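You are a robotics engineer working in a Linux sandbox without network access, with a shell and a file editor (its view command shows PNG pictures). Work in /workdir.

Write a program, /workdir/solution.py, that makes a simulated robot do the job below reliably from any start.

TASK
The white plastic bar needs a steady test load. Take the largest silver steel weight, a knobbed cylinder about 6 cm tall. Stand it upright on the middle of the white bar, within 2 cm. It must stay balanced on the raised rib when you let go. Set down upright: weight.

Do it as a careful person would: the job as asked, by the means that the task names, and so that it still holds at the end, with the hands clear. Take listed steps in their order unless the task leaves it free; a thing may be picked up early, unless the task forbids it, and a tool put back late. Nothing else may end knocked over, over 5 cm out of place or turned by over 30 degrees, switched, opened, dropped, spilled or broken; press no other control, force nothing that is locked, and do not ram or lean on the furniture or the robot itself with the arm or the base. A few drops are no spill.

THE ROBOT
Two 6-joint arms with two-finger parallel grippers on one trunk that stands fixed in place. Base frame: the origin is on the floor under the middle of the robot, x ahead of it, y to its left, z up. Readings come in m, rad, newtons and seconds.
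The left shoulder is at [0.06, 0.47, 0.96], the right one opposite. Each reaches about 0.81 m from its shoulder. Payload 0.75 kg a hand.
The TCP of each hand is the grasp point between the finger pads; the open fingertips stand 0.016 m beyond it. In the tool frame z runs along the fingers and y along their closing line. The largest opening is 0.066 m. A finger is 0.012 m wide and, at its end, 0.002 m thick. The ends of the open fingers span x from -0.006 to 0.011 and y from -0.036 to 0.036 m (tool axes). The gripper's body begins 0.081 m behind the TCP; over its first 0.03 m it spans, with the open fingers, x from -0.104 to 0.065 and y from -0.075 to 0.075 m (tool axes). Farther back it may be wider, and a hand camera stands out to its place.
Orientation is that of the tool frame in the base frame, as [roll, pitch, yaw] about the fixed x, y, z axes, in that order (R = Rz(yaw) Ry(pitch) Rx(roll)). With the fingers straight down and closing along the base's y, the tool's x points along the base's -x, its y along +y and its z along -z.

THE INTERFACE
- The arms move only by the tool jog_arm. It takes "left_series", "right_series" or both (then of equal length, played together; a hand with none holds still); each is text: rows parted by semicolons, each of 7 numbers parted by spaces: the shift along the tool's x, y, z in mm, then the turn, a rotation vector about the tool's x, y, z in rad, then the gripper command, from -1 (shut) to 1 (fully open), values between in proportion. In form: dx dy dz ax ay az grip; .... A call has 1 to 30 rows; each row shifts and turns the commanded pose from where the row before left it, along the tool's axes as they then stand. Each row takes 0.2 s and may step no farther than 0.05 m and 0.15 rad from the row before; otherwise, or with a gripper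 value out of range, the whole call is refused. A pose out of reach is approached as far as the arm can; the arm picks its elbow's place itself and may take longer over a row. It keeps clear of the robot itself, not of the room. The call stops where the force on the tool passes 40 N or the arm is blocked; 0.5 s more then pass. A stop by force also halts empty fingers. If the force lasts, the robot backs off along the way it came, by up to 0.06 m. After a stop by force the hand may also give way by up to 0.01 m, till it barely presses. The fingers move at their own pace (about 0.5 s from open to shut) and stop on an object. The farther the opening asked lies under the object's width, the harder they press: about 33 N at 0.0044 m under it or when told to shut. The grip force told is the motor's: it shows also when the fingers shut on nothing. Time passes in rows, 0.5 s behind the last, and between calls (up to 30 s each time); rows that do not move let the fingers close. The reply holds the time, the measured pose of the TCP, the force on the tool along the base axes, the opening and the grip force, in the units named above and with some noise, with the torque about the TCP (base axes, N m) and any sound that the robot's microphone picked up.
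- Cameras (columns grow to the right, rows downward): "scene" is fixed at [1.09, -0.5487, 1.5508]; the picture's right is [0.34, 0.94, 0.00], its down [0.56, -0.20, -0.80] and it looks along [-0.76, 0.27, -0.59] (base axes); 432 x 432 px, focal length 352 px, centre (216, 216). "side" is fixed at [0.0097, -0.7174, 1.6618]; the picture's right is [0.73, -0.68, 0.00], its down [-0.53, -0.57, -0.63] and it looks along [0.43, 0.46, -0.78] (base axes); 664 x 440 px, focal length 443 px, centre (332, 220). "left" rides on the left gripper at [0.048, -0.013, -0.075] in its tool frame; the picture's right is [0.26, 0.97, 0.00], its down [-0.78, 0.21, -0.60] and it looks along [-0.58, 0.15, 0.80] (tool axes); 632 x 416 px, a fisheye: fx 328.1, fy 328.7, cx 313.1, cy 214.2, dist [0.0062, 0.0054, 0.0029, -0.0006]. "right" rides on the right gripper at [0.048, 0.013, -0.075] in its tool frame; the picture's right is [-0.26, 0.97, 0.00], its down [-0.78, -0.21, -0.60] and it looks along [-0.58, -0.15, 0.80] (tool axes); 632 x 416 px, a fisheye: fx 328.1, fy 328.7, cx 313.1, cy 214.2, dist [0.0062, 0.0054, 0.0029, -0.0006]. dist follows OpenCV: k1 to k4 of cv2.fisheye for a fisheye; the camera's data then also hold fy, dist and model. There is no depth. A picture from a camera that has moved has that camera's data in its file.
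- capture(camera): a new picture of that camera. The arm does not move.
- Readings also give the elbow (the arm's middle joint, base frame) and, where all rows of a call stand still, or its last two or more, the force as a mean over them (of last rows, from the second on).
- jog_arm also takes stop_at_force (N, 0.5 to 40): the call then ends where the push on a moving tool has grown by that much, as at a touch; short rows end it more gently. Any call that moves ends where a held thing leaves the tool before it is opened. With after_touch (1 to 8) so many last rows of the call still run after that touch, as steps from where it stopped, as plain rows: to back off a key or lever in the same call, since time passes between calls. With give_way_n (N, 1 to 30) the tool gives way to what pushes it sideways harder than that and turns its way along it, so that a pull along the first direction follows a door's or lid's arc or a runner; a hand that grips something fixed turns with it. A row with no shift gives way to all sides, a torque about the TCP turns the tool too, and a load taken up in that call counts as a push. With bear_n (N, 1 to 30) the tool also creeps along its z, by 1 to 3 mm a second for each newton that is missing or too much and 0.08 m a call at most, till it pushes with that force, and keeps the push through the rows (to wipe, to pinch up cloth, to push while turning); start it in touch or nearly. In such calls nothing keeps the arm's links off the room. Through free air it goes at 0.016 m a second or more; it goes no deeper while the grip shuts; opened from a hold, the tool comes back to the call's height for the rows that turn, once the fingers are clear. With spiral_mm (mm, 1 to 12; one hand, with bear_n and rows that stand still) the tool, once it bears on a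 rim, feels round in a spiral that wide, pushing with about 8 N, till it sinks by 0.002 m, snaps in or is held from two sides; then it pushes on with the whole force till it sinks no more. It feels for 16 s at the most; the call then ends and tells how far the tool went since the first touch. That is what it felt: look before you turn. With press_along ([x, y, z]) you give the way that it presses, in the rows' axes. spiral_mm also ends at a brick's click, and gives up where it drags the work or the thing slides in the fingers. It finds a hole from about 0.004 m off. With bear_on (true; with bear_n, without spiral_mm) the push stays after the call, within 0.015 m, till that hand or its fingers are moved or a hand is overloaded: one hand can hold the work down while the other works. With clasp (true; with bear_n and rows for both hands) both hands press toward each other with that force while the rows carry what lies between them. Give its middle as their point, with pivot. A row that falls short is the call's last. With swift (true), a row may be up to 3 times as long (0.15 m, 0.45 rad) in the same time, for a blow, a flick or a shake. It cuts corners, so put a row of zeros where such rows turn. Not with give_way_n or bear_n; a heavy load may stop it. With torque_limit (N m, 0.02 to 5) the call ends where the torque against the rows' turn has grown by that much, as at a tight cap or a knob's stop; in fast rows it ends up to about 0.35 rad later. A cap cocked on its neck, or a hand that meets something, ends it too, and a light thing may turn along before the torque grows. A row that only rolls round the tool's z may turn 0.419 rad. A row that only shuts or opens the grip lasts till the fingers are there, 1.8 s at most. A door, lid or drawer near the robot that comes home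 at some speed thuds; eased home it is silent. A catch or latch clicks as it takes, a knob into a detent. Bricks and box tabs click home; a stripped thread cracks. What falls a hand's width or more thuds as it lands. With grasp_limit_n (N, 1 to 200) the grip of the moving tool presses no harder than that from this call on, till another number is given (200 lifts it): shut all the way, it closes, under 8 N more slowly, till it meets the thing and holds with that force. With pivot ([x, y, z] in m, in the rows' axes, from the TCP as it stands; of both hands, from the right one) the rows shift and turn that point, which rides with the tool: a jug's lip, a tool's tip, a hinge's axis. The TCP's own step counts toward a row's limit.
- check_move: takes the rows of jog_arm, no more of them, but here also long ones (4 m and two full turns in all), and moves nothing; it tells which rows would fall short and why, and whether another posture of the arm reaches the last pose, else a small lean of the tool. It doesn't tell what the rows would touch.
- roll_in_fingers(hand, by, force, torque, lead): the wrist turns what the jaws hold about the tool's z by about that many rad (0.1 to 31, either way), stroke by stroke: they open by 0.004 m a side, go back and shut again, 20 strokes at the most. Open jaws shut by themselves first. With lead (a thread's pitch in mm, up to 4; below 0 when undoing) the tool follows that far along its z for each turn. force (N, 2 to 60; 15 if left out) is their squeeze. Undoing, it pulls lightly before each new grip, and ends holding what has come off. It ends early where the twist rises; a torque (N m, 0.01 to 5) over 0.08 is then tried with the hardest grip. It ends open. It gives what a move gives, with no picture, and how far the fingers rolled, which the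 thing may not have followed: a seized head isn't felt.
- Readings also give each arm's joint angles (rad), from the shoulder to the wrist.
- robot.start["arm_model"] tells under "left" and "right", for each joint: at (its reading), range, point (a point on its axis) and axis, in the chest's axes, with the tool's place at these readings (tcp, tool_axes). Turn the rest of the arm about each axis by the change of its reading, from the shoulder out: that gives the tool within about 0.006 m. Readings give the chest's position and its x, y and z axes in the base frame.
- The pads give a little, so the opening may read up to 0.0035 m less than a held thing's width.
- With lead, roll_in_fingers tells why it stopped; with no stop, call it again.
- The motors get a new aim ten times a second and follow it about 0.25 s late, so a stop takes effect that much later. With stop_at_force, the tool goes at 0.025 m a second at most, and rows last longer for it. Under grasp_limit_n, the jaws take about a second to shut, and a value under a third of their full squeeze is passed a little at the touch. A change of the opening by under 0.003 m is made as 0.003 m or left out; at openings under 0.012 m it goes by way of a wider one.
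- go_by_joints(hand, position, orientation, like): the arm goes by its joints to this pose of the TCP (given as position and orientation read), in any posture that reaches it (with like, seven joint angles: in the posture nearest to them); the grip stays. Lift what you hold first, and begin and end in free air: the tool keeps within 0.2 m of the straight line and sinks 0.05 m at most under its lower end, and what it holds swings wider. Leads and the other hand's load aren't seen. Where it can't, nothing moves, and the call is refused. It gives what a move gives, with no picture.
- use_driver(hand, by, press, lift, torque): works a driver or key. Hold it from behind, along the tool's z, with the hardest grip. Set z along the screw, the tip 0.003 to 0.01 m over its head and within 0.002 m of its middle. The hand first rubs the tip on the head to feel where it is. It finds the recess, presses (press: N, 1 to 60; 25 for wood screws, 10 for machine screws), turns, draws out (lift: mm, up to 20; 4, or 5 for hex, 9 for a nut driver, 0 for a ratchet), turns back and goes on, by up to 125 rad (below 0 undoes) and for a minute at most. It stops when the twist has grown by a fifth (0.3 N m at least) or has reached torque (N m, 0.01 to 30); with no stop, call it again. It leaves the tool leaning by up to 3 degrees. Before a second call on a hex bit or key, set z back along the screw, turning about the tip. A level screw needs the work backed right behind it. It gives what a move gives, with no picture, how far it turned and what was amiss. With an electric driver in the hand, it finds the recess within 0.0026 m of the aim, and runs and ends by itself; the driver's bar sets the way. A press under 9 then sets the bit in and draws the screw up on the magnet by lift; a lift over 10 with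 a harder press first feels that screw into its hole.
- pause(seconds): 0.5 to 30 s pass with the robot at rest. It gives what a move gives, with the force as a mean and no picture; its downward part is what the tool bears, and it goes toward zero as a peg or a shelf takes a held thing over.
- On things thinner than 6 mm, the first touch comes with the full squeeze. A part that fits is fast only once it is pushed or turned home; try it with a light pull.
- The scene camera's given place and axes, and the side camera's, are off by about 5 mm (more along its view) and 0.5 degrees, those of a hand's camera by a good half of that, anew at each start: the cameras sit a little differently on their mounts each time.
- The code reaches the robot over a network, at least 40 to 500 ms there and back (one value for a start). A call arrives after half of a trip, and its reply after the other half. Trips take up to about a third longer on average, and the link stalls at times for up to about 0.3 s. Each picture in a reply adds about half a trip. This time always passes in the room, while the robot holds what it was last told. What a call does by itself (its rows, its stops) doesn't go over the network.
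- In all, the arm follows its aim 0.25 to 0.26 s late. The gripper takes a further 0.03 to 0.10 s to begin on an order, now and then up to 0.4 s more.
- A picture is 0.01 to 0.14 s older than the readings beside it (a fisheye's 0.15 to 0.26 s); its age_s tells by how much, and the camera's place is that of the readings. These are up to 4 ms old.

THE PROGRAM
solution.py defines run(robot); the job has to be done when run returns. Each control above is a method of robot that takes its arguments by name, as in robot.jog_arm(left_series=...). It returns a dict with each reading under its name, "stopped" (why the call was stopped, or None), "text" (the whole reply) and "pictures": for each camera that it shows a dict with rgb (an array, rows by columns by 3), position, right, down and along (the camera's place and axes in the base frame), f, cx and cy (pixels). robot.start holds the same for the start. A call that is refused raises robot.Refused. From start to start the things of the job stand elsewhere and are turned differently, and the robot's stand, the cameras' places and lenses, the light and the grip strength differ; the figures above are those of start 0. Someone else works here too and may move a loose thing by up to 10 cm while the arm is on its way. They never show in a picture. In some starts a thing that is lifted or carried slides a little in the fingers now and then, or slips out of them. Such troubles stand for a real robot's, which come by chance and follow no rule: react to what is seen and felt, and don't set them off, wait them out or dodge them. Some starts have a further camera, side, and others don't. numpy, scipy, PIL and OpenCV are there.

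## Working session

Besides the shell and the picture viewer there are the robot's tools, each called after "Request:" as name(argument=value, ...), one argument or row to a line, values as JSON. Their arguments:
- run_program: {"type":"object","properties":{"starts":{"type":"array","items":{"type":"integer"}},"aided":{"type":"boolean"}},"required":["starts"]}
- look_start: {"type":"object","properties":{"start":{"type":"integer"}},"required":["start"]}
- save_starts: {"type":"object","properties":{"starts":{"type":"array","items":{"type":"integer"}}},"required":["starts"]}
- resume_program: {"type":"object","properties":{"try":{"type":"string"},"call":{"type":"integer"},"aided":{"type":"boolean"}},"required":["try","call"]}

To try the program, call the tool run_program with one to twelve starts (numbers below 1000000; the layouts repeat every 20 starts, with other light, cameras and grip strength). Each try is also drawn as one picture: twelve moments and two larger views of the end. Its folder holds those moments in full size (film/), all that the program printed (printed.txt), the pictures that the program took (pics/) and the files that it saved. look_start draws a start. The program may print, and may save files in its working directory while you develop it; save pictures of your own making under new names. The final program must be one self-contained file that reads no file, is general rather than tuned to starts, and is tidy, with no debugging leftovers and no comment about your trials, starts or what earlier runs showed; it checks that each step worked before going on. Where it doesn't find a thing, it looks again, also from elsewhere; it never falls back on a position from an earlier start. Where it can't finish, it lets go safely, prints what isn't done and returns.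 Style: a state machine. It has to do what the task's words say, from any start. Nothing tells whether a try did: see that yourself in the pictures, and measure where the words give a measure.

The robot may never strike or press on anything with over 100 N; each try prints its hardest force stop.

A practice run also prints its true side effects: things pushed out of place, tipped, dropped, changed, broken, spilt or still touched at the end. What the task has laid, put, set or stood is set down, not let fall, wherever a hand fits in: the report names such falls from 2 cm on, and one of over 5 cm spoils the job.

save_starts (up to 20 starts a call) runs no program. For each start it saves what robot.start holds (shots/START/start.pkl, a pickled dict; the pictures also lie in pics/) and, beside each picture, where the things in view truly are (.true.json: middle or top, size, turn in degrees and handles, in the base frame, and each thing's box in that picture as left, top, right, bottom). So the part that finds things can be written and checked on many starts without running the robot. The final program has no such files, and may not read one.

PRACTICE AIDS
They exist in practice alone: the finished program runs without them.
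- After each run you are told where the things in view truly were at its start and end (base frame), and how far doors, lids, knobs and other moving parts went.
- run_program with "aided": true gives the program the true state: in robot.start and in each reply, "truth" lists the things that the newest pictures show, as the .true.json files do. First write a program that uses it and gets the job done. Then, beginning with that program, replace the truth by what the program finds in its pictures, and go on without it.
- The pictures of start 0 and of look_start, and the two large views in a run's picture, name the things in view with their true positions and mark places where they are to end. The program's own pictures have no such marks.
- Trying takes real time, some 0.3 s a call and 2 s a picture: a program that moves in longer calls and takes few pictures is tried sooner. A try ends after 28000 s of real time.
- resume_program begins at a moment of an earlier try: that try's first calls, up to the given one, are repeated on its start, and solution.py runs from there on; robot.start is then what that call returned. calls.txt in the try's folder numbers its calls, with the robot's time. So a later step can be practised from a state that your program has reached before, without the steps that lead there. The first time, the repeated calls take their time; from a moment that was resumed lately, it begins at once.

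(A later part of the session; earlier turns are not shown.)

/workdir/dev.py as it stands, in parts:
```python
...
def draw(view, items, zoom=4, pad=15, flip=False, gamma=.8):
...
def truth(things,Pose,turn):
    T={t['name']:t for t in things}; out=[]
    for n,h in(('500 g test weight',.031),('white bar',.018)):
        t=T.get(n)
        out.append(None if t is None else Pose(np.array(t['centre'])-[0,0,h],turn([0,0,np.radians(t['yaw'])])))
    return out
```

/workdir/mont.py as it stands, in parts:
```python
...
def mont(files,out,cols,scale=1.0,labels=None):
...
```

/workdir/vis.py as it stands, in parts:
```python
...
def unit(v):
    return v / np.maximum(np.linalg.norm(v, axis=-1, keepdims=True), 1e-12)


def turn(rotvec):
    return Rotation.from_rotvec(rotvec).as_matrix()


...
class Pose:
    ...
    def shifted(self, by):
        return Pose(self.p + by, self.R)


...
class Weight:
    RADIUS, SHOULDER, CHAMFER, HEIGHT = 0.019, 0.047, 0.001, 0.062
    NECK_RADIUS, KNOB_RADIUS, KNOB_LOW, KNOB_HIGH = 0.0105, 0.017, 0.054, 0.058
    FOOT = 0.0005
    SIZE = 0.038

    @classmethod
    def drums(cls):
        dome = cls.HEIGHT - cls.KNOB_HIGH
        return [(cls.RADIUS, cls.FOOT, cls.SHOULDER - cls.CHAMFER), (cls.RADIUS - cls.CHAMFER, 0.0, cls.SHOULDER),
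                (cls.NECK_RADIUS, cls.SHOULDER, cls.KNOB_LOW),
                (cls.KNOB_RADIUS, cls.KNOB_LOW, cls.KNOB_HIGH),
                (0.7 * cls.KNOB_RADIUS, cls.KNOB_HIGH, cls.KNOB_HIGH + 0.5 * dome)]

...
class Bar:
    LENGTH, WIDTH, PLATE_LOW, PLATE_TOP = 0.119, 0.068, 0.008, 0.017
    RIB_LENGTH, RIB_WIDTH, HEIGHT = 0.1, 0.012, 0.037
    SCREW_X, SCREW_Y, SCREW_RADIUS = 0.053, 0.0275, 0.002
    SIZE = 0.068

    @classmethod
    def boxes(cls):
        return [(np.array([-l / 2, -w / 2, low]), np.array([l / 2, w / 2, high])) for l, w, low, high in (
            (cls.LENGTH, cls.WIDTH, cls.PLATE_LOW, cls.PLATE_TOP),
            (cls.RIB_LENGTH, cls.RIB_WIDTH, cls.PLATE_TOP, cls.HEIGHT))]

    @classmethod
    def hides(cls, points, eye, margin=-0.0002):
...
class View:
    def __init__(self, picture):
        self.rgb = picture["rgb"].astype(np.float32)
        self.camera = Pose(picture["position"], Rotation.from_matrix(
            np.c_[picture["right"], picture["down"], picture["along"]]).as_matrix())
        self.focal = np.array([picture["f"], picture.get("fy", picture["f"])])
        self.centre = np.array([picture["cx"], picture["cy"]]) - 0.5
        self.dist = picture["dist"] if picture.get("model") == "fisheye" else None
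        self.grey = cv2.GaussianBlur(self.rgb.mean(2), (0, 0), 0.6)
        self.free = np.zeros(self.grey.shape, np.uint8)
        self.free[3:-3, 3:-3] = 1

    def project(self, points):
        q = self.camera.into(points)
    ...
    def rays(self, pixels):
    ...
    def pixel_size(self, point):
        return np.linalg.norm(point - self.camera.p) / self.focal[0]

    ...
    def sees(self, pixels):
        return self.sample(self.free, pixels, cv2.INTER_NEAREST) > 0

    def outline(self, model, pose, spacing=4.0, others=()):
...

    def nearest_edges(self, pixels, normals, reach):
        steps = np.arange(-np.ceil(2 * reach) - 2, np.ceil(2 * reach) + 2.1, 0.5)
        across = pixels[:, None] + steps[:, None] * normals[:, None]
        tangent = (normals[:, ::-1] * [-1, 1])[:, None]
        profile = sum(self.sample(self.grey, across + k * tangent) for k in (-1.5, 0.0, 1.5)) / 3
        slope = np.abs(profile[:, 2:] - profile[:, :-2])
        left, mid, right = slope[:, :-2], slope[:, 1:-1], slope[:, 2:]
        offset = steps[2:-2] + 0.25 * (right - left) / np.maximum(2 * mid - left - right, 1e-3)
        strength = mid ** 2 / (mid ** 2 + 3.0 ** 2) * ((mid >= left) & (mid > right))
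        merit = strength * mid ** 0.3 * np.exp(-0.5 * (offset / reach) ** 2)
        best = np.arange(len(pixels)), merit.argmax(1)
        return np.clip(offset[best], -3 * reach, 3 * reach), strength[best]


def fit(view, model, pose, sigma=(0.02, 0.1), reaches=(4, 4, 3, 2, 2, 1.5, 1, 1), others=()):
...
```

View /workdir/v/a.png

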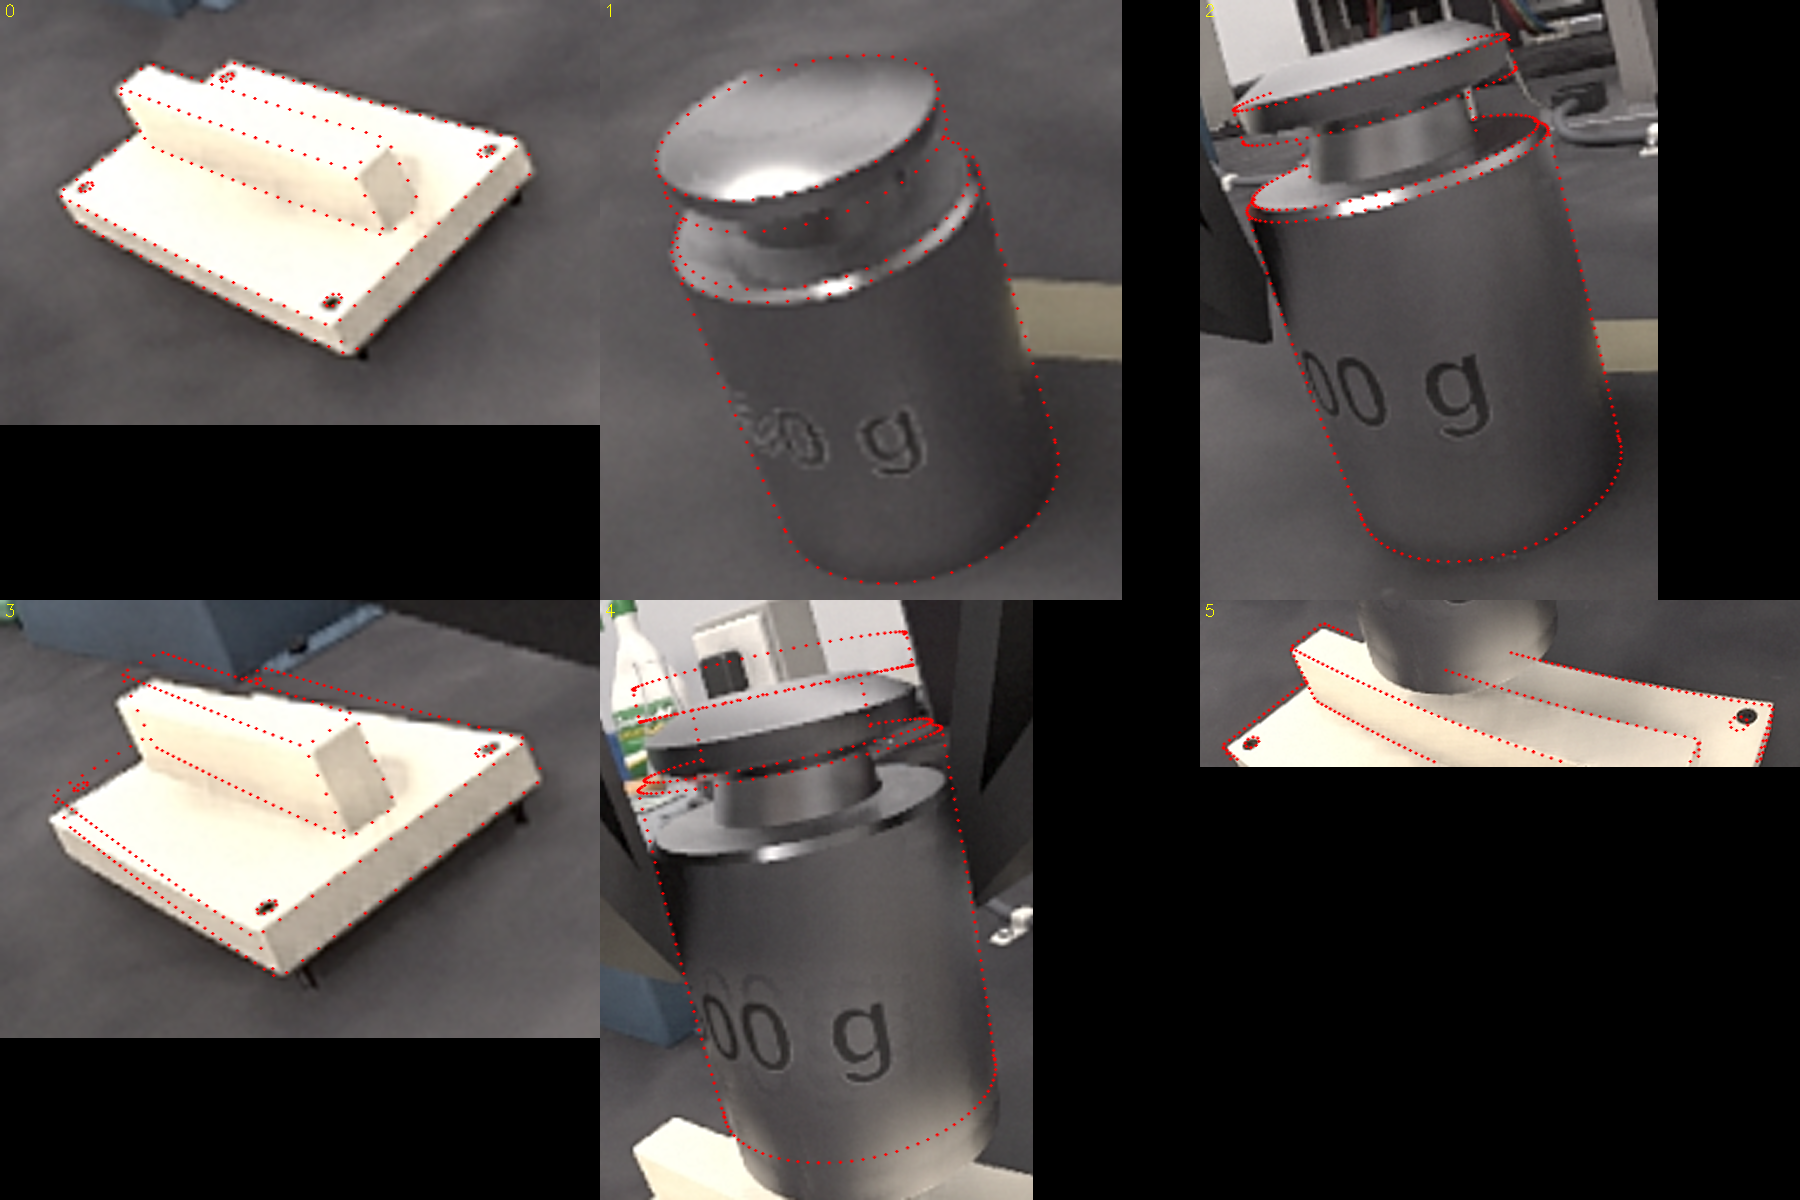

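```bash
cd /workdir; cat > solution.py <<'E'
import numpy as np, pickle
from scipy.spatial.transform import Rotation as Rot
LOG=[]
def orient(az,tilt,roll=0):
    z=np.array([np.sin(tilt)*np.cos(az),np.sin(tilt)*np.sin(az),-np.cos(tilt)]); y=np.array([-np.sin(az),np.cos(az),0])
    return np.c_[np.cross(y,z),y,z]@Rot.from_rotvec([0,0,roll]).as_matrix()
class Arm:
    def __init__(s,robot,h):
        s.r=robot;s.h=h;s.last=robot.start;s.p,s.R=s.meas();s.g=1;s.bias=np.zeros(3)
        s.sh=np.array([.06,.47 if h=='left' else -.47,.96])
    def meas(s):
        return np.array(s.last[s.h+'_position']),Rot.from_euler('xyz',s.last[s.h+'_orientation']).as_matrix()
    def move(s,p,tilt,tag,step=.025,g=None,hold=1,az=None,**kw):
        R=orient(s.az(p) if az is None else az,tilt)
        if g is not None: s.g=g
        rv=Rot.from_matrix(s.R.T@R).as_rotvec(); d=p-s.p
        n=int(max(1,np.ceil(np.linalg.norm(d)/step),np.ceil(np.linalg.norm(rv)/.1)))
        rows=[];Rc=s.R
        for i in range(n):
            rows.append(' '.join('%.5f'%v for v in [*(Rc.T@d/n*1000),*(rv/n),s.g]));Rc=Rc@Rot.from_rotvec(rv/n).as_matrix()
        rows+=['0 0 0 0 0 0 %.3f'%s.g]*hold
        s.last=s.r.jog_arm(**{s.h+'_series':';'.join(rows)},**kw)
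        s.p,s.R=p.copy(),R
        pm,Rm=s.meas();F=orient(s.az(p),0)*[-1,1,-1]
        print('%-8s'%tag,'dcmd',(d@F*1000).round(1),'err',((pm-p)@F*1000).round(1),'rot',np.degrees(Rot.from_matrix(Rm@R.T).as_rotvec()@F).round(1),'w',s.last[s.h+'_grip_width'],s.last[s.h+'_grip_force'],s.last['stopped'] or '',s.last['clock'])
    def az(s,p): return np.arctan2(p[1]-s.sh[1],p[0]-s.sh[0])
    def need(s,p):
        for t in np.radians(np.arange(30,75)):
            if np.linalg.norm(p-.2*orient(s.az(p),t)[:,2]-s.sh)<.588: return t
        return 9
def run(robot):
    try: go(robot)
    finally: pickle.dump(LOG,open('log.pkl','wb'))
def go(robot):
    S={}
    def upd(tr):
        for t in tr:
            if t['name']=='500 g test weight': S['w']=np.array(t['centre']);S['t']=t['tilt']
            if t['name']=='white bar': S['b']=np.array(t['centre'])
    upd(robot.start['truth']);w,b=S['w'],S['b']
    arms=[Arm(robot,'right'),Arm(robot,'left')]
    need=lambda a:max(a.need(w),a.need(b+[0,0,.08]))
    a,o=sorted(arms,key=need);tl=need(a);print(a.h,np.degrees(tl))
    def cap(c,tag):
        r=robot.capture(camera=c);upd(r['truth']);LOG.append((tag,c,r['pictures'][c],r['truth'],{k:v for k,v in (o if c==o.h else a).last.items() if k not in('pictures','truth')},a.h))
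        if c==a.h: print('     truth w',S['w'],S['t'],'w-b',((S['w']-S['b'])*1000-[0,0,50]).round(),'w-tcp',((S['w']-a.meas()[0])*1000).round(1))
    sg=1 if o.h=='left' else -1
    o.move(np.array([b[0]-.04,b[1]+sg*.24,1.03]),.25,'obs',az=-sg*1.2)
    u=orient(a.az(w),np.pi/2)[:,2]
    a.move(np.array([*(w-u*.17)[:2],1.0]),.3,'survey');cap(a.h,'survey');cap(o.h,'survey')
    w=S['w'];u=orient(a.az(w),np.pi/2)[:,2]
    g=np.array([w[0],w[1],.835])
    a.move(g-u*.10+[0,0,.06],tl,'pre');cap(a.h,'pre')
    w=S['w'];u=orient(a.az(w),np.pi/2)[:,2]
    g=np.array([w[0],w[1],.835])
    a.move(g-u*.045+[0,0,.025],tl,'pre2');cap(a.h,'pre2')
    a.move(g,tl,'at',step=.01);cap(a.h,'at')
    a.move(a.p,tl,'shut',g=-1,hold=3);cap(a.h,'shut')
    a.move(a.p+[0,0,.085],tl,'lift',step=.01);cap(a.h,'lift')
    t=S['b']+[0,0,.05+.03]
    a.move(a.p+(t-S['w'])*[.6,.6,0],tl,'mid',step=.015);cap(a.h,'mid')
    a.move(a.p+(S['b']-S['w'])*[1,1,0],tl,'over',step=.015);cap(a.h,'over');cap(o.h,'over')
    for k in range(14):
        e=S['b']+[0,0,.05]-S['w']
        if e[2]>-.0005 or S['t']>20: break
        d=e*[.8,.8,0]; d[2]=-min(.012,max(.003,-e[2]*.4))
        a.move(a.p+d,tl,'down%d'%k);cap(a.h,'down%d'%k)
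    a.move(a.p-[0,0,.004],tl,'set');cap(a.h,'set');cap(o.h,'set');cap('scene','set');cap('side','set')
    a.move(a.p,tl,'loose',g=.043/.033-1,hold=3);cap(a.h,'loose')
    a.move(a.p,tl,'open',g=1,hold=3);cap(a.h,'open')
    u=orient(a.az(a.p),np.pi/2)[:,2]
    a.move(a.p-u*.07+[0,0,.05],tl,'back',step=.01);cap(a.h,'back');cap(o.h,'back')
E
cat > show.sh <<'E'
#!/bin/bash
cat runs/$1/printed.txt | cut -c1-170
E
chmod +x show.sh
```

```text
(no output)
```

Request:
run_program(
  starts=[0,7,2],
  aided=true,
)

```text
start 0: the program ran to its end; ended at 34 s after 31 calls; force stops 0; side effects: none; picture: runs/004_start0/film.png
truly, at the start (base frame, m): 500 g test weight middle [0.53, -0.12, 0.831], turned -90.0 degrees; white bar middle [0.55, 0.08, 0.818], turned -90.0 degrees; plus jog button middle [0.642, 0.273, 0.856], slid to -0.0 (shut 0.0, open 0.004); 200 g test weight middle [0.64, -0.615, 0.831], turned -90.0 degrees; minus jog button middle [0.642, 0.313, 0.856], slid to -0.0 (shut 0.0, open 0.004); 100 g test weight middle [0.64, -0.575, 0.826], turned -90.0 degrees; weight block middle [0.64, -0.569, 0.808], turned -90.0 degrees; stop knob middle [0.693, 0.249, 0.879], slid to 0.0 (shut 0.0, open 0.008); sweep button middle [0.642, 0.357, 0.856], slid to -0.0 (shut 0.0, open 0.004); 50 g test weight middle [0.64, -0.541, 0.822], turned -90.0 degrees; 20 g test weight middle [0.64, -0.513, 0.819], turned -90.0 degrees; home button middle [0.642, 0.397, 0.856], slid to -0.0 (shut 0.0, open 0.004)
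truly, at the end (base frame, m): 500 g test weight middle [0.546, -0.204, 0.831], turned -124.0 degrees; white bar middle [0.55, 0.08, 0.818], turned -90.0 degrees; minus jog button middle [0.642, 0.313, 0.856], slid to -0.0 (shut 0.0, open 0.004); sweep button middle [0.642, 0.357, 0.856], slid to -0.0 (shut 0.0, open 0.004); plus jog button middle [0.642, 0.273, 0.856], slid to -0.0 (shut 0.0, open 0.004); home button middle [0.642, 0.397, 0.856], slid to -0.0 (shut 0.0, open 0.004); go button middle [0.642, 0.437, 0.856], slid to -0.0 (shut 0.0, open 0.004); stop knob middle [0.693, 0.249, 0.879], slid to 0.0 (shut 0.0, open 0.008); speed dial middle [0.689, 0.373, 0.861], turned to 40.0 degrees (shut -40.0, open 40.0); drive switch middle [0.689, 0.433, 0.861], turned to 60.0 degrees (shut 0.0, open 60.0); angle dial middle [0.731, 0.307, 0.861], turned to 120.0 degrees (shut -120.0, open 120.0); turntable middle [0.804, 0.0, 0.909], turned to 90.0 degrees (shut 0.0, open 90.0); force plate middle [0.822, 0.0, 0.937], slid to -0.0 (shut 0.0, open 0.0); thin bar middle [0.65, 0.585, 0.818], turned -87.0 degrees; meter switch middle [0.663, -0.267, 0.857], turned to 60.0 degrees (shut 0.0, open 60.0); rubber tip middle [0.795, -0.175, 0.937], turned -90.0 degrees
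truly, parts that move: plus jog button slides from 0 (shut) to 4 (open) mm: -0 at the start, -0 to -0 on the way, -0 at the end; minus jog button slides from 0 (shut) to 4 (open) mm: -0 at the start, -0 to -0 on the way, -0 at the end; stop knob slides from 0 (shut) to 8 (open) mm: 0 at the start, 0 to 0 on the way, 0 at the end; sweep button slides from 0 (shut) to 4 (open) mm: -0 at the start, -0 to -0 on the way, -0 at the end; home button slides from 0 (shut) to 4 (open) mm: -0 at the start, -0 to -0 on the way, -0 at the end; speed dial turns from -40 (shut) to 40 (open) degrees: 40 at the start, 40 to 40 on the way, 40 at the end; drive switch turns from 0 (shut) to 60 (open) degrees: 60 at the start, 60 to 60 on the way, 60 at the end; angle dial turns from -120 (shut) to 120 (open) degrees: 120 at the start, 120 to 120 on the way, 120 at the end
right 50.0
obs      dcmd [126.5 220.4  17.4] err [-2.6 -0.3  1.1] rot [-0.4  0.1 -0.2] w 0.066 0.1  3.4
survey   dcmd [363.9 359.    0.8] err [-6.1 -1.6 -4.8] rot [-1.1  1.  -0. ] w 0.066 0.0  8.4
     truth w [ 0.53  -0.12   0.831] 0 w-b [ -20. -200.  -37.] w-tcp [ 140.3  106.5 -164.2]
pre      dcmd [  70.    0. -105.] err [-5.5 -2.4  8.9] rot [-0.7  3.2  0.2] w 0.066 0.1  10.8
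     truth w [ 0.53  -0.12   0.831] 0 w-b [ -20. -200.  -37.] w-tcp [ 83.2  64.9 -72.9]
pre2     dcmd [ 55.   0. -35.] err [-13.4  -3.    1. ] rot [-0.8  4.   0.5] w 0.066 0.1  12.7
     truth w [ 0.535 -0.202  0.831] 0 w-b [ -15. -282.  -37.] w-tcp [ 50.  -44.7 -30. ]
at       dcmd [ 45.   0. -25.] err [-13.7  -2.   -1.3] rot [-0.7  3.6  0.5] w 0.0658 0.1  14.8
     truth w [ 0.546 -0.204  0.831] 0 w-b [  -4. -284.  -37.] w-tcp [ 25.8 -74.2  -2.7]
shut     dcmd [0. 0. 0.] err [-13.1  -2.6  -1.6] rot [-0.8  3.8  0.5] w 0.0 23.2  16.8
     truth w [ 0.546 -0.204  0.831] 0 w-b [  -4. -284.  -37.] w-tcp [ 24.9 -74.1  -2.4]
lift     dcmd [ 0.  0. 85.] err [-11.6  -3.2 -26.1] rot [-0.7  6.1  0.3] w 0.0 22.9  19.6
     truth w [ 0.546 -0.204  0.831] 0 w-b [  -4. -284.  -37.] w-tcp [ 23.4 -74.5 -62.9]
mid      dcmd [127.8 112.8   0. ] err [ -9.7  -3.5 -12.8] rot [-0.1  4.2 -0.2] w 0.0 23.4  22.9
     truth w [ 0.546 -0.204  0.831] 0 w-b [  -4. -284.  -37.] w-tcp [  17.5 -244.9  -76.2]
over     dcmd [246.4 141.3   0. ] err [-199.3 -109.3  -17.7] rot [ 0.   3.8 -9. ] w 0.0 23.1  24.7
     truth w [ 0.546 -0.204  0.831] 0 w-b [  -4. -284.  -37.] w-tcp [  17.1 -311.2  -71.3]
set      dcmd [ 0.  0. -4.] err [-200.6 -108.8  -26.3] rot [ 0.1  4.5 -8.9] w 0.0 23.1  26.0
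     truth w [ 0.546 -0.204  0.831] 0 w-b [  -4. -284.  -37.] w-tcp [  18.2 -310.3  -58.7]
loose    dcmd [0. 0. 0.] err [-199.9 -108.7  -17.5] rot [ 0.   4.2 -9. ] w 0.043 0.1  28.2
     truth w [ 0.546 -0.204  0.831] 0 w-b [  -4. -284.  -37.] w-tcp [  18.  -311.   -67.5]
open     dcmd [0. 0. 0.] err [-199.3 -108.9  -13.6] rot [ 0.1  3.9 -9. ] w 0.066 0.1  30.5
     truth w [ 0.546 -0.204  0.831] 0 w-b [  -4. -284.  -37.] w-tcp [  17.5 -311.4  -71.4]
back     dcmd [-70.   0.  50.] err [-195.5  -99.2  -38.4] rot [ 0.3  6.2 -9. ] w 0.066 0.1  33.2
     truth w [ 0.546 -0.204  0.831] 0 w-b [  -4. -284.  -37.] w-tcp [  59.5 -259.4  -96.6]

start 7: the program ran to its end; ended at 36 s after 31 calls; force stops 1, the hardest at 40 N; side effects: weight tipped; picture: runs/004_start7/film.png
truly, at the start (base frame, m): 500 g test weight middle [0.48, -0.07, 0.831], turned -90.0 degrees; white bar middle [0.5, 0.13, 0.818], turned -90.0 degrees; meter switch middle [0.613, -0.217, 0.857], turned to 60.0 degrees (shut 0.0, open 60.0); log button middle [0.587, -0.285, 0.852], slid to -0.0 (shut 0.0, open 0.004); tare button middle [0.625, -0.263, 0.852], slid to -0.0 (shut 0.0, open 0.004); plus jog button middle [0.592, 0.323, 0.856], slid to -0.0 (shut 0.0, open 0.004); clear button middle [0.625, -0.307, 0.852], slid to -0.0 (shut 0.0, open 0.004); minus jog button middle [0.592, 0.363, 0.856], slid to -0.0 (shut 0.0, open 0.004); stop knob middle [0.643, 0.299, 0.879], slid to 0.0 (shut 0.0, open 0.008); unit dial middle [0.613, -0.353, 0.857], turned to -40.0 degrees (shut -40.0, open 40.0); rubber tip middle [0.745, -0.125, 0.937], turned -90.0 degrees
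truly, at the end (base frame, m): 500 g test weight middle [0.483, -0.113, 0.819], turned -141.0 degrees; white bar middle [0.5, 0.13, 0.818], turned -90.0 degrees; minus jog button middle [0.592, 0.363, 0.856], slid to -0.0 (shut 0.0, open 0.004); plus jog button middle [0.592, 0.323, 0.856], slid to -0.0 (shut 0.0, open 0.004); home button middle [0.592, 0.447, 0.856], slid to -0.0 (shut 0.0, open 0.004); stop knob middle [0.643, 0.299, 0.879], slid to 0.0 (shut 0.0, open 0.008); go button middle [0.592, 0.487, 0.856], slid to -0.0 (shut 0.0, open 0.004); speed dial middle [0.639, 0.423, 0.861], turned to 40.0 degrees (shut -40.0, open 40.0); angle dial middle [0.681, 0.357, 0.861], turned to 120.0 degrees (shut -120.0, open 120.0); drive switch middle [0.639, 0.483, 0.861], turned to 60.0 degrees (shut 0.0, open 60.0); meter switch middle [0.613, -0.217, 0.857], turned to 60.0 degrees (shut 0.0, open 60.0); log button middle [0.587, -0.285, 0.852], slid to -0.0 (shut 0.0, open 0.004); tare button middle [0.625, -0.263, 0.852], slid to -0.0 (shut 0.0, open 0.004); rubber tip middle [0.745, -0.125, 0.937], turned -90.0 degrees; clear button middle [0.625, -0.307, 0.852], slid to -0.0 (shut 0.0, open 0.004); touch probe middle [0.745, -0.125, 0.872], turned -90.0 degrees
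truly, parts that move: meter switch turns from 0 (shut) to 60 (open) degrees: 60 at the start, 60 to 60 on the way, 60 at the end; log button slides from 0 (shut) to 4 (open) mm: -0 at the start, -0 to -0 on the way, -0 at the end; tare button slides from 0 (shut) to 4 (open) mm: -0 at the start, -0 to -0 on the way, -0 at the end; plus jog button slides from 0 (shut) to 4 (open) mm: -0 at the start, -0 to -0 on the way, -0 at the end; clear button slides from 0 (shut) to 4 (open) mm: -0 at the start, -0 to -0 on the way, -0 at the end; minus jog button slides from 0 (shut) to 4 (open) mm: -0 at the start, -0 to -0 on the way, -0 at the end; stop knob slides from 0 (shut) to 8 (open) mm: 0 at the start, 0 to 0 on the way, 0 at the end; unit dial turns from -40 (shut) to 40 (open) degrees: -40 at the start, -40 to -40 on the way, -40 at the end
left 29.999999999999996
obs      dcmd [123.4 -66.7  -8.7] err [-2.2  1.2  2. ] rot [ 0.2 -0.1 -0.2] w 0.066 0.0  3.4
survey   dcmd [122.3 -13.9 -57.2] err [-3.4 -0.4  1.5] rot [0.2 0.4 0.3] w 0.066 0.1  6.3
     truth w [ 0.48  -0.07   0.831] 0 w-b [ -20. -200.  -37.] w-tcp [ 106.8 -136.6 -170.5]
pre      dcmd [  70.   -0. -105.] err [ 0.5 -0.4  4.8] rot [ 0.2 -0.1 -0.3] w 0.066 0.2  9.0
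     truth w [ 0.48  -0.07   0.831] 0 w-b [ -20. -200.  -37.] w-tcp [ 61.4 -78.3 -68.8]
pre2     dcmd [ 55.  -0. -35.] err [ 3.9 -1.9 21.5] rot [ 0.1 -2.  -0.2] w 0.066 0.2  10.7
     truth w [ 0.439 -0.074  0.834] 11 w-b [ -61. -204.  -34.] w-tcp [-14.3 -35.3 -47.5]
at       dcmd [ 45.   0. -25.] err [ 5.6 -0.8 23.2] rot [-0.1 -1.8  0.1] w 0.066 0.1  13.1
     truth w [ 0.472 -0.121  0.819] 90 w-b [ -28. -251.  -49.] w-tcp [-10.8 -46.1 -39.2]
shut     dcmd [0. 0. 0.] err [2.2 2.  4.5] rot [ 0.3 -0.3  0.2] w 0.0 20.5  15.3
     truth w [ 0.483 -0.113  0.819] 90 w-b [ -17. -243.  -49.] w-tcp [  0.1 -42.5 -20.5]
lift     dcmd [ 0.  0. 85.] err [ -7.5   2.8 -42.5] rot [0.4 4.  0.2] w 0.0 0.0 stopped in row 10 (left hand): the force on the tool passed its limit at 40 N (the readings are from after the stop) (hand on the other arm); the commanded pose is now the measured one 18.2
     truth w [ 0.483 -0.113  0.819] 90 w-b [ -17. -243.  -49.] w-tcp [  5.4 -50.6 -58.5]
mid      dcmd [-91.  114.4   0. ] err [ -8.7   1.9 -45.3] rot [0.7 5.1 0.1] w 0.0 0.0  21.4
     truth w [ 0.483 -0.113  0.819] 90 w-b [ -17. -243.  -49.] w-tcp [  -2.1 -196.1  -55.7]
over     dcmd [-61.7 235.6   0. ] err [ -6.6   3.  -27.6] rot [ 1.4  3.9 -0.1] w 0.0 0.0  26.0
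     truth w [ 0.483 -0.113  0.819] 90 w-b [ -17. -243.  -49.] w-tcp [ -18.9 -436.8  -73.4]
set      dcmd [ 0.  0. -4.] err [ -6.3   3.5 -23.8] rot [ 1.4  3.6 -0.1] w 0.0 0.0  27.6
     truth w [ 0.483 -0.113  0.819] 90 w-b [ -17. -243.  -49.] w-tcp [ -19.3 -437.1  -73.2]
loose    dcmd [0. 0. 0.] err [ -6.7   3.9 -23.9] rot [ 1.4  3.6 -0.1] w 0.0434 0.0  30.5
     truth w [ 0.483 -0.113  0.819] 90 w-b [ -17. -243.  -49.] w-tcp [ -19.1 -437.6  -73.1]
open     dcmd [0. 0. 0.] err [ -7.    3.9 -23.9] rot [ 1.4  3.6 -0.1] w 0.066 0.1  32.5
     truth w [ 0.483 -0.113  0.819] 90 w-b [ -17. -243.  -49.] w-tcp [ -18.8 -437.7  -73.1]
back     dcmd [-70.  -0.  50.] err [ -1.8   3.6 -20.7] rot [1.6 3.2 0.1] w 0.066 0.2  35.5
     truth w [ 0.483 -0.113  0.819] 90 w-b [ -17. -243.  -49.] w-tcp [  42.7 -458.2 -126.3]

start 2: the program ran to its end; ended at 46 s after 45 calls; force stops 0; side effects: none; picture: runs/004_start2/film.png
truly, at the start (base frame, m): 500 g test weight middle [0.43, -0.12, 0.831], turned -90.0 degrees; white bar middle [0.45, 0.08, 0.818], turned -90.0 degrees; plus jog button middle [0.542, 0.273, 0.856], slid to -0.0 (shut 0.0, open 0.004); stop knob middle [0.593, 0.249, 0.879], slid to 0.0 (shut 0.0, open 0.008); minus jog button middle [0.542, 0.313, 0.856], slid to -0.0 (shut 0.0, open 0.004); sweep button middle [0.542, 0.357, 0.856], slid to -0.0 (shut 0.0, open 0.004); angle dial middle [0.631, 0.307, 0.861], turned to 120.0 degrees (shut -120.0, open 120.0); turntable middle [0.704, 0.0, 0.909], turned to 90.0 degrees (shut 0.0, open 90.0); home button middle [0.542, 0.397, 0.856], slid to -0.0 (shut 0.0, open 0.004); speed dial middle [0.589, 0.373, 0.861], turned to 40.0 degrees (shut -40.0, open 40.0); force plate middle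 [0.722, 0.0, 0.937], slid to -0.0 (shut 0.0, open 0.0); meter switch middle [0.563, -0.267, 0.857], turned to 60.0 degrees (shut 0.0, open 60.0); log button middle [0.537, -0.335, 0.852], slid to -0.0 (shut 0.0, open 0.004); tare button middle [0.575, -0.313, 0.852], slid to -0.0 (shut 0.0, open 0.004); drive switch middle [0.589, 0.433, 0.861], turned to 60.0 degrees (shut 0.0, open 60.0)
truly, at the end (base frame, m): 500 g test weight middle [0.45, 0.081, 0.868], turned -78.0 degrees; white bar middle [0.45, 0.08, 0.818], turned -90.0 degrees; minus jog button middle [0.542, 0.313, 0.856], slid to -0.0 (shut 0.0, open 0.004); sweep button middle [0.542, 0.357, 0.856], slid to -0.0 (shut 0.0, open 0.004); plus jog button middle [0.542, 0.273, 0.856], slid to -0.0 (shut 0.0, open 0.004); home button middle [0.542, 0.397, 0.856], slid to -0.0 (shut 0.0, open 0.004); stop knob middle [0.593, 0.249, 0.879], slid to 0.0 (shut 0.0, open 0.008); go button middle [0.542, 0.437, 0.856], slid to -0.0 (shut 0.0, open 0.004); speed dial middle [0.589, 0.373, 0.861], turned to 40.0 degrees (shut -40.0, open 40.0); drive switch middle [0.589, 0.433, 0.861], turned to 60.0 degrees (shut 0.0, open 60.0); angle dial middle [0.631, 0.307, 0.861], turned to 120.0 degrees (shut -120.0, open 120.0); turntable middle [0.704, 0.0, 0.909], turned to 90.0 degrees (shut 0.0, open 90.0); force plate middle [0.722, 0.0, 0.937], slid to -0.0 (shut 0.0, open 0.0); meter switch middle [0.563, -0.267, 0.857], turned to 60.0 degrees (shut 0.0, open 60.0); rubber tip middle [0.695, -0.175, 0.937], turned -90.0 degrees; touch probe middle [0.695, -0.175, 0.872], turned -90.0 degrees
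truly, parts that move: plus jog button slides from 0 (shut) to 4 (open) mm: -0 at the start, -0 to -0 on the way, -0 at the end; stop knob slides from 0 (shut) to 8 (open) mm: 0 at the start, 0 to 0 on the way, 0 at the end; minus jog button slides from 0 (shut) to 4 (open) mm: -0 at the start, -0 to -0 on the way, -0 at the end; sweep button slides from 0 (shut) to 4 (open) mm: -0 at the start, -0 to -0 on the way, -0 at the end; angle dial turns from -120 (shut) to 120 (open) degrees: 120 at the start, 120 to 120 on the way, 120 at the end; turntable turns from 0 (shut) to 90 (open) degrees: 90 at the start, 90 to 90 on the way, 90 at the end; home button slides from 0 (shut) to 4 (open) mm: -0 at the start, -0 to -0 on the way, -0 at the end; speed dial turns from -40 (shut) to 40 (open) degrees: 40 at the start, 40 to 40 on the way, 40 at the end
cmd [0. 0. 0.] err [-0.9  2.1  3.1] rot [ 0.4 -0.1  0.4] w 0.0381 32.2  15.4
     truth w [ 0.427 -0.116  0.831] 0 w-b [ -23. -196.  -37.] w-tcp [-0.9  3.1 -7.1]
lift     dcmd [ 0.  0. 85.] err [ -7.2   1.  -25. ] rot [ 0.2  3.1 -0. ] w 0.0381 32.7  18.7
     truth w [ 0.422 -0.12   0.888] 1 w-b [ -28. -200.   20.] w-tcp [-2.1  4.2 -7. ]
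mid      dcmd [103.3  63.3   0. ] err [-3.8 -1.4 -6.8] rot [ 0.1  1.2 -0.2] w 0.0381 32.7  21.8
     truth w [0.442 0.001 0.907] 1 w-b [ -8. -79.  39.] w-tcp [-3.5  4.8 -6.2]
over     dcmd [68.8 39.6  0. ] err [-1.8 -3.1 -8.2] rot [ 0.2  1.2 -0.4] w 0.0381 32.5  24.3
     truth w [0.452 0.081 0.905] 1 w-b [ 2.  1. 37.] w-tcp [-4.3  5.3 -6.8]
down0    dcmd [ -1.6   0.8 -12. ] err [-1.6 -1.6 -9.5] rot [-0.   1.2 -0.2] w 0.0381 33.0  26.1
     truth w [0.45  0.081 0.891] 1 w-b [ 0.  1. 23.] w-tcp [-3.6  5.  -7.5]
down1    dcmd [-0.6 -0.5 -9.2] err [ -2.1  -1.  -10.6] rot [ 0.   1.3 -0.1] w 0.0381 32.6  27.6
     truth w [0.449 0.08  0.882] 1 w-b [-1.  0. 14.] w-tcp [-3.8  4.9 -6.2]
down2    dcmd [ 0.5 -0.6 -5.6] err [-1.3 -0.4 -5.5] rot [-0.  1. -0.] w 0.0381 32.7  29.1
     truth w [0.45  0.081 0.881] 1 w-b [ 0.  1. 13.] w-tcp [-3.6  4.9 -6.7]
down3    dcmd [-0.6 -0.5 -5.2] err [-1.6  0.1 -5.3] rot [-0.  1.  0.] w 0.0381 32.2  30.5
     truth w [0.449 0.081 0.876] 1 w-b [-1.  1.  8.] w-tcp [-4.   5.7 -6.7]
down4    dcmd [-0.2 -1.1 -3.2] err [-0.7  1.2 -3.6] rot [0.  0.8 0.1] w 0.0381 32.5  32.0
     truth w [0.45  0.081 0.875] 1 w-b [0. 1. 7.] w-tcp [-3.4  5.1 -6.2]
down5    dcmd [-0.6 -0.5 -3. ] err [-1.   1.7 -4.6] rot [0.  0.9 0.1] w 0.0381 32.5  33.5
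     truth w [0.449 0.08  0.871] 1 w-b [-1.  0.  3.] w-tcp [-3.8  4.8 -6.2]
down6    dcmd [ 0.5 -0.6 -3. ] err [-1.7  2.1 -4.3] rot [0.  0.9 0.3] w 0.0381 32.7  35.0
     truth w [0.449 0.08  0.868] 1 w-b [-1.  0.  0.] w-tcp [-3.9  5.2 -6.5]
set      dcmd [ 0.  0. -4.] err [-0.6  1.9 -0.6] rot [0.  0.6 0.3] w 0.0378 32.2  36.4
     truth w [0.45  0.081 0.868] 1 w-b [0. 1. 0.] w-tcp [-3.7  5.4 -6.2]
loose    dcmd [0. 0. 0.] err [ 0.6  1.8 -0.6] rot [-0.   0.1  0.3] w 0.043 0.1  39.7
     truth w [0.45  0.081 0.868] 0 w-b [0. 1. 0.] w-tcp [-4.5  4.5 -6.2]
open     dcmd [0. 0. 0.] err [ 0.3  1.6 -1.1] rot [-0.   0.2  0.3] w 0.0658 0.1  41.8
     truth w [0.45  0.081 0.868] 0 w-b [0. 1. 0.] w-tcp [-4.5  4.8 -5.7]
back     dcmd [-70.   0.  50.] err [ -1.3   0.7 -16.6] rot [0.  2.  0.3] w 0.0658 0.1  44.9
     truth w [0.45  0.081 0.868] 0 w-b [0. 1. 0.] w-tcp [ 36.9  63.3 -40.2]
```

```bash
cd /workdir; python3 - <<'E'
s=open('vis.py').read()
s=s.replace('''        self.free[3:-3, 3:-3] = 1
''','''        self.free[3:-3, 3:-3] = 1
        self.fields = {}
''')
s=s.replace('''    def nearest_edges(self''','''    def field(self, shrink, contrast):
        if (shrink, contrast) not in self.fields:
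            grey = cv2.GaussianBlur(self.grey, (0, 0), 0.5 * shrink)[::shrink, ::shrink]
            gx, gy = (cv2.Sobel(grey, cv2.CV_32F, *d, scale=1 / 8) for d in ((1, 0), (0, 1)))
            gain = self.free[::shrink, ::shrink] / (gx * gx + gy * gy + contrast ** 2)
            both = np.dstack([(gx * gx - gy * gy) * gain, 2 * gx * gy * gain])
            self.fields[shrink, contrast] = np.pad(both, ((PAD, PAD), (PAD, PAD), (0, 0)))
        return self.fields[shrink, contrast]

    def nearest_edges(self''')
s=s.replace("UP = np","PAD = 120\nUP = np",1)
s=s.replace("    SIZE = 0.038\n","    SIZE, CONTRAST = 0.038, 2.5\n").replace("    SIZE = 0.068\n","    SIZE, CONTRAST = 0.068, 8.0\n")
s+='''

def slide(view, model, pose, reach, others=(), peaks=2):
    pixel = view.pixel_size(pose.p)
    shrink = int(np.clip(round(model.SIZE / pixel / 35), 1, 6))
    span = int(np.clip(reach / pixel / shrink, 2, PAD // 2 - 1))
    _, pixels, normals = view.outline(model, pose, 2.5 * shrink, others)
    field = view.field(shrink, model.CONTRAST)
    cells = np.round(pixels / shrink).astype(int) + PAD - span
    inside = ((cells >= 0) & (cells + 2 * span < field.shape[1::-1])).all(1)
    if inside.sum() < 12:
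        return []
    cells, (nx, ny) = cells[inside], normals[inside].T
    windows = np.lib.stride_tricks.sliding_window_view(field, (2 * span + 1, 2 * span + 1), (0, 1))
    score = np.einsum("nk,nkij->ij", np.c_[nx * nx - ny * ny, 2 * nx * ny].astype(np.float32),
                      windows[cells[:, 1], cells[:, 0]]) / len(pixels)
    rows, columns = np.nonzero(score >= cv2.dilate(score, np.ones((3, 3))))
    middle = pixels[view.sees(pixels)].mean(0) if view.sees(pixels).any() else pixels.mean(0)
    found = []
    for k in np.argsort(-score[rows, columns])[:peaks]:
        before, after = view.rays(np.array([middle, middle + shrink * (np.array([columns[k], rows[k]]) - span)]))
        swing = turn(np.cross(before, after))
        found.append((float(score[rows[k], columns[k]]), Pose(view.camera.p + swing @ (pose.p - view.camera.p), pose.R)))
    return found


def locate(view, model, guess, reach, others=(), sigma=(0.02, 0.1), tries=8):
    sight = unit(guess.p - view.camera.p)
    depth = np.linalg.norm(guess.p - view.camera.p)
    n = int(np.ceil(reach / (0.04 * depth)))
    found = []
    for k in np.linspace(-reach, reach, 2 * n + 1):
        found += slide(view, model, guess.shifted(k * sight), reach, others)
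    found.sort(key=lambda f: -f[0])
    fits = [fit(view, model, pose, sigma, others=others) for _, pose in found[:tries]]
    return max(fits, key=lambda f: f[1], default=(guess, 0.0, 0.0))
'''
open('vis.py','w').write(s)
E
cat > c2.py <<'E'
from vis import *; from dev import *
import time
D=[]
L=pickle.load(open('runs/003_start1/log.pkl','rb'))
for tag,r in L:
    if 'right' in r.get('pictures',{}) and tag in('high','pre','pre2','at','lift','over','down3','down7'): D.append((tag,r['pictures']['right'],r['truth']))
for tag,c,p,t,_,h in pickle.load(open('runs/004_start2/log.pkl','rb')):
    if c in('left','right') and tag in('survey','pre','pre2','at','lift','mid','over','down2','set','open','back'): D.append((tag+c[0],p,t))
out=[];ims=[];lab=[]
for tag,p,t in D:
    v=View(p); w,b=truth(t,Pose,turn); t0=time.time()
    fw=locate(v,Weight,w,.02); o=[(Weight,fw[0])]; fb=locate(v,Bar,b,.025,o)
    print('%-8s'%tag,'w',((fw[0].p-w.p)*1000).round(1),fw[0].R[:2,2].round(3),np.round(fw[1:],2),'b',((fb[0].p-b.p)*1000).round(1),fb[0].R[:2,2].round(3),np.round(fb[1:],2),round(time.time()-t0,2))
    out.append((tag,p,fw,fb,w,b))
pickle.dump(out,open('cal.pkl','wb'))
E
python3 c2.py
```

```text
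high     w [ 4.2 -2.1 -7.5] [-0.015  0.077] [0.68 0.6 ] b [ -8.8  -5.2 -20. ] [-0.039  0.074] [0.76 1.  ] 0.24
pre      w [-5.1  7.5 -5.8] [-0.02   0.079] [0.58 1.  ] b [-21.6   9.3 -19.8] [-0.033  0.06 ] [0.76 1.  ] 0.24
pre2     w [-5.7  9.2 -4.9] [-0.019  0.07 ] [0.59 1.  ] b [-25.2   4.7 -15.5] [-0.022  0.061] [0.61 1.  ] 0.27
at       w [-4.6 10.  -4.5] [-0.023  0.063] [0.53 1.  ] b [-17.6   2.6 -14.4] [-0.042  0.059] [0.29 1.  ] 0.31
lift     w [-5.   9.3 -4.8] [0.028 0.061] [0.51 1.  ] b [-19.7   4.  -17.6] [-0.027  0.067] [0.76 1.  ] 0.3
over     w [-2.9  7.2 -7.1] [-0.01  0.04] [0.55 1.  ] b [-0.9 -3.5 -2.4] [-0.01   0.084] [0.52 0.35] 0.29
down3    w [ 3.8 17.9 -7.6] [-0.002  0.033] [0.39 1.  ] b [ -6.3  16.5 -13.6] [-0.017  0.204] [0.29 0.46] 0.31
down7    w [-6.4  6.1 -5.5] [-0.011  0.03 ] [0.5 1. ] b [  0.2   5.3 -14.6] [-0.029 -0.067] [0.4 0.5] 0.31
surveyr  w [ -1.8 -10.8 -12.7] [0.004 0.095] [0.68 1.  ] b [  5.7 -20.2 -14.1] [-0.21   0.073] [0.29 1.  ] 0.22
surveyl  w [10.  10.2 -7.6] [0.013 0.002] [0.65 1.  ] b [ 2.   9.4 -3.4] [ 0.011 -0.017] [0.71 1.  ] 0.19
prer     w [-1.7 -7.7 -7.3] [-0.006  0.087] [0.58 1.  ] b [ 15.9 -21.6  15. ] [ 0.111 -0.014] [0.18 1.  ] 0.24
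pre2r    w [ 0.6 -6.4 -5.7] [-0.003  0.087] [0.51 1.  ] b [25.8 -8.3  3.3] [-0.008 -0.041] [0.15 1.  ] 0.26
atr      w [ 3.6 -6.5 -3.5] [-0.006  0.083] [0.43 1.  ] b [-31.4 -29.8  22.9] [0.112 0.055] [0.18 1.  ] 0.29
liftr    w [ 3.  -8.5 -3.8] [0.012 0.097] [0.5 1. ] b [-12.5  -6.6 -22.4] [0.001 0.056] [0.66 1.  ] 0.31
midr     w [ 5.1 -8.1 -4.3] [0.014 0.079] [0.42 1.  ] b [  2.1 -12.7 -12.1] [-0.045  0.051] [0.79 0.85] 0.29
overr    w [ 6.6 -8.3 -4.5] [-0.024  0.071] [0.51 1.  ] b [ 17.2  21.  -57.5] [0.027 0.008] [0.41 0.45] 0.28
overl    w [ 4.3  6.1 -5.6] [ 0.008 -0.022] [0.47 1.  ] b [ 1.8  9.2 -3.3] [ 0.014 -0.011] [0.69 1.  ] 0.22
down2r   w [ 5.8 -7.9 -4.3] [-0.03   0.067] [0.5 1. ] b [  9.4  -1.5 -22.8] [-0.031 -0.074] [0.38 0.55] 0.3
setr     w [ 5.7 -8.6 -4.9] [-0.015  0.079] [0.45 1.  ] b [  5.1  -9.4 -11.2] [-0.101 -0.033] [0.34 0.59] 0.3
setl     w [ 4.6  2.9 -9.1] [ 0.027 -0.015] [0.52 1.  ] b [ 2.4  9.  -4.2] [ 0.006 -0.014] [0.78 1.  ] 0.21
openr    w [ 5.6 -8.9 -4.7] [-0.032  0.082] [0.46 1.  ] b [  5.1  -9.4 -11.3] [-0.094 -0.037] [0.35 0.57] 0.3
backr    w [ 0.7 -9.1 -8.2] [-0.02  0.08] [0.59 1.  ] b [  5.2 -10.   -9.7] [-0.045  0.048] [0.52 1.  ] 0.26
backl    w [ 4.1  4.8 -7.9] [ 0.008 -0.021] [0.68 1.  ] b [ 2.3  8.8 -4.3] [ 0.008 -0.012] [0.77 1.  ] 0.21
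```

```bash
cd /workdir; cat > c3.py <<'E'
from vis import *; from dev import *
C=pickle.load(open('cal.pkl','rb'))
def calib(model,items,names):
    def ev(keep=False):
        s=0
        for it in items:
            f=fit(it[0],model,it[1],(.02,.1),(1.5,1,1),it[2]); s+=f[1]
            if keep: it[1]=f[0]
        return s/len(items)
    for step in (.0006,.0004,.0003,.0002,.0002):
        for n in names:
            v0=getattr(model,n); xs=np.arange(-2,3)*step; ys=[]
            for x in xs:
                setattr(model,n,v0+x); ys.append(ev())
            c=np.polyfit(xs,ys,2); x=np.clip(-c[1]/2/c[0],xs[0],xs[-1]) if c[0]<0 else xs[np.argmax(ys)]
            setattr(model,n,v0+x); s=ev(True)
        print(round(s,3),{n:round(getattr(model,n)*1000,2) for n in names},flush=True)
iw=[[View(p),fw[0],()] for tag,p,fw,fb,w,b in C if fw[1]>.42 and fw[2]>.9 and not tag.endswith('l')]
ib=[[View(p),fb[0],[(Weight,fw[0])]] for tag,p,fw,fb,w,b in C if fb[1]>.5 and fb[2]>.8]
calib(Weight,iw,['SHOULDER','CHAMFER','NECK_RADIUS','KNOB_RADIUS','KNOB_LOW','KNOB_HIGH'])
calib(Bar,ib,['WIDTH','PLATE_LOW','PLATE_TOP','RIB_LENGTH','RIB_WIDTH','SCREW_X','SCREW_Y','SCREW_RADIUS'])
mont([draw(i[0],[(Weight,i[1],())],600,flip=True) for i in (iw[1],iw[4],iw[-5])]+[draw(i[0],[(Bar,i[1],i[2])],600,flip=True) for i in (ib[3],ib[6],ib[-2])],'v/a.png',3)
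E
time python3 c3.py
```

```text
0.546 {'SHOULDER': np.float64(47.0), 'CHAMFER': np.float64(0.83), 'NECK_RADIUS': np.float64(9.88), 'KNOB_RADIUS': np.float64(15.8), 'KNOB_LOW': np.float64(54.48), 'KNOB_HIGH': np.float64(57.99)}
0.55 {'SHOULDER': np.float64(47.09), 'CHAMFER': np.float64(0.75), 'NECK_RADIUS': np.float64(9.91), 'KNOB_RADIUS': np.float64(15.67), 'KNOB_LOW': np.float64(54.56), 'KNOB_HIGH': np.float64(57.81)}
0.581 {'SHOULDER': np.float64(47.06), 'CHAMFER': np.float64(0.93), 'NECK_RADIUS': np.float64(10.06), 'KNOB_RADIUS': np.float64(15.5), 'KNOB_LOW': np.float64(54.57), 'KNOB_HIGH': np.float64(57.74)}
0.592 {'SHOULDER': np.float64(47.03), 'CHAMFER': np.float64(0.97), 'NECK_RADIUS': np.float64(10.12), 'KNOB_RADIUS': np.float64(15.55), 'KNOB_LOW': np.float64(54.6), 'KNOB_HIGH': np.float64(57.76)}
0.592 {'SHOULDER': np.float64(47.03), 'CHAMFER': np.float64(0.97), 'NECK_RADIUS': np.float64(10.13), 'KNOB_RADIUS': np.float64(15.59), 'KNOB_LOW': np.float64(54.62), 'KNOB_HIGH': np.float64(57.77)}
0.76 {'WIDTH': np.float64(67.75), 'PLATE_LOW': np.float64(7.67), 'PLATE_TOP': np.float64(17.43), 'RIB_LENGTH': np.float64(101.2), 'RIB_WIDTH': np.float64(12.07), 'SCREW_X': np.float64(54.2), 'SCREW_Y': np.float64(28.7), 'SCREW_RADIUS': np.float64(1.79)}
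0.778 {'WIDTH': np.float64(68.43), 'PLATE_LOW': np.float64(7.92), 'PLATE_TOP': np.float64(17.89), 'RIB_LENGTH': np.float64(101.95), 'RIB_WIDTH': np.float64(12.25), 'SCREW_X': np.float64(53.94), 'SCREW_Y': np.float64(28.71), 'SCREW_RADIUS': np.float64(1.77)}
0.791 {'WIDTH': np.float64(68.47), 'PLATE_LOW': np.float64(8.52), 'PLATE_TOP': np.float64(18.25), 'RIB_LENGTH': np.float64(101.74), 'RIB_WIDTH': np.float64(12.29), 'SCREW_X': np.float64(53.89), 'SCREW_Y': np.float64(28.7), 'SCREW_RADIUS': np.float64(1.77)}
0.796 {'WIDTH': np.float64(68.26), 'PLATE_LOW': np.float64(8.81), 'PLATE_TOP': np.float64(18.4), 'RIB_LENGTH': np.float64(101.67), 'RIB_WIDTH': np.float64(12.22), 'SCREW_X': np.float64(53.88), 'SCREW_Y': np.float64(28.56), 'SCREW_RADIUS': np.float64(1.77)}
0.797 {'WIDTH': np.float64(68.18), 'PLATE_LOW': np.float64(8.98), 'PLATE_TOP': np.float64(18.48), 'RIB_LENGTH': np.float64(101.36), 'RIB_WIDTH': np.float64(12.22), 'SCREW_X': np.float64(53.86), 'SCREW_Y': np.float64(28.52), 'SCREW_RADIUS': np.float64(1.77)}
real	0m29.541s
user	0m29.292s
sys	0m0.180s
```

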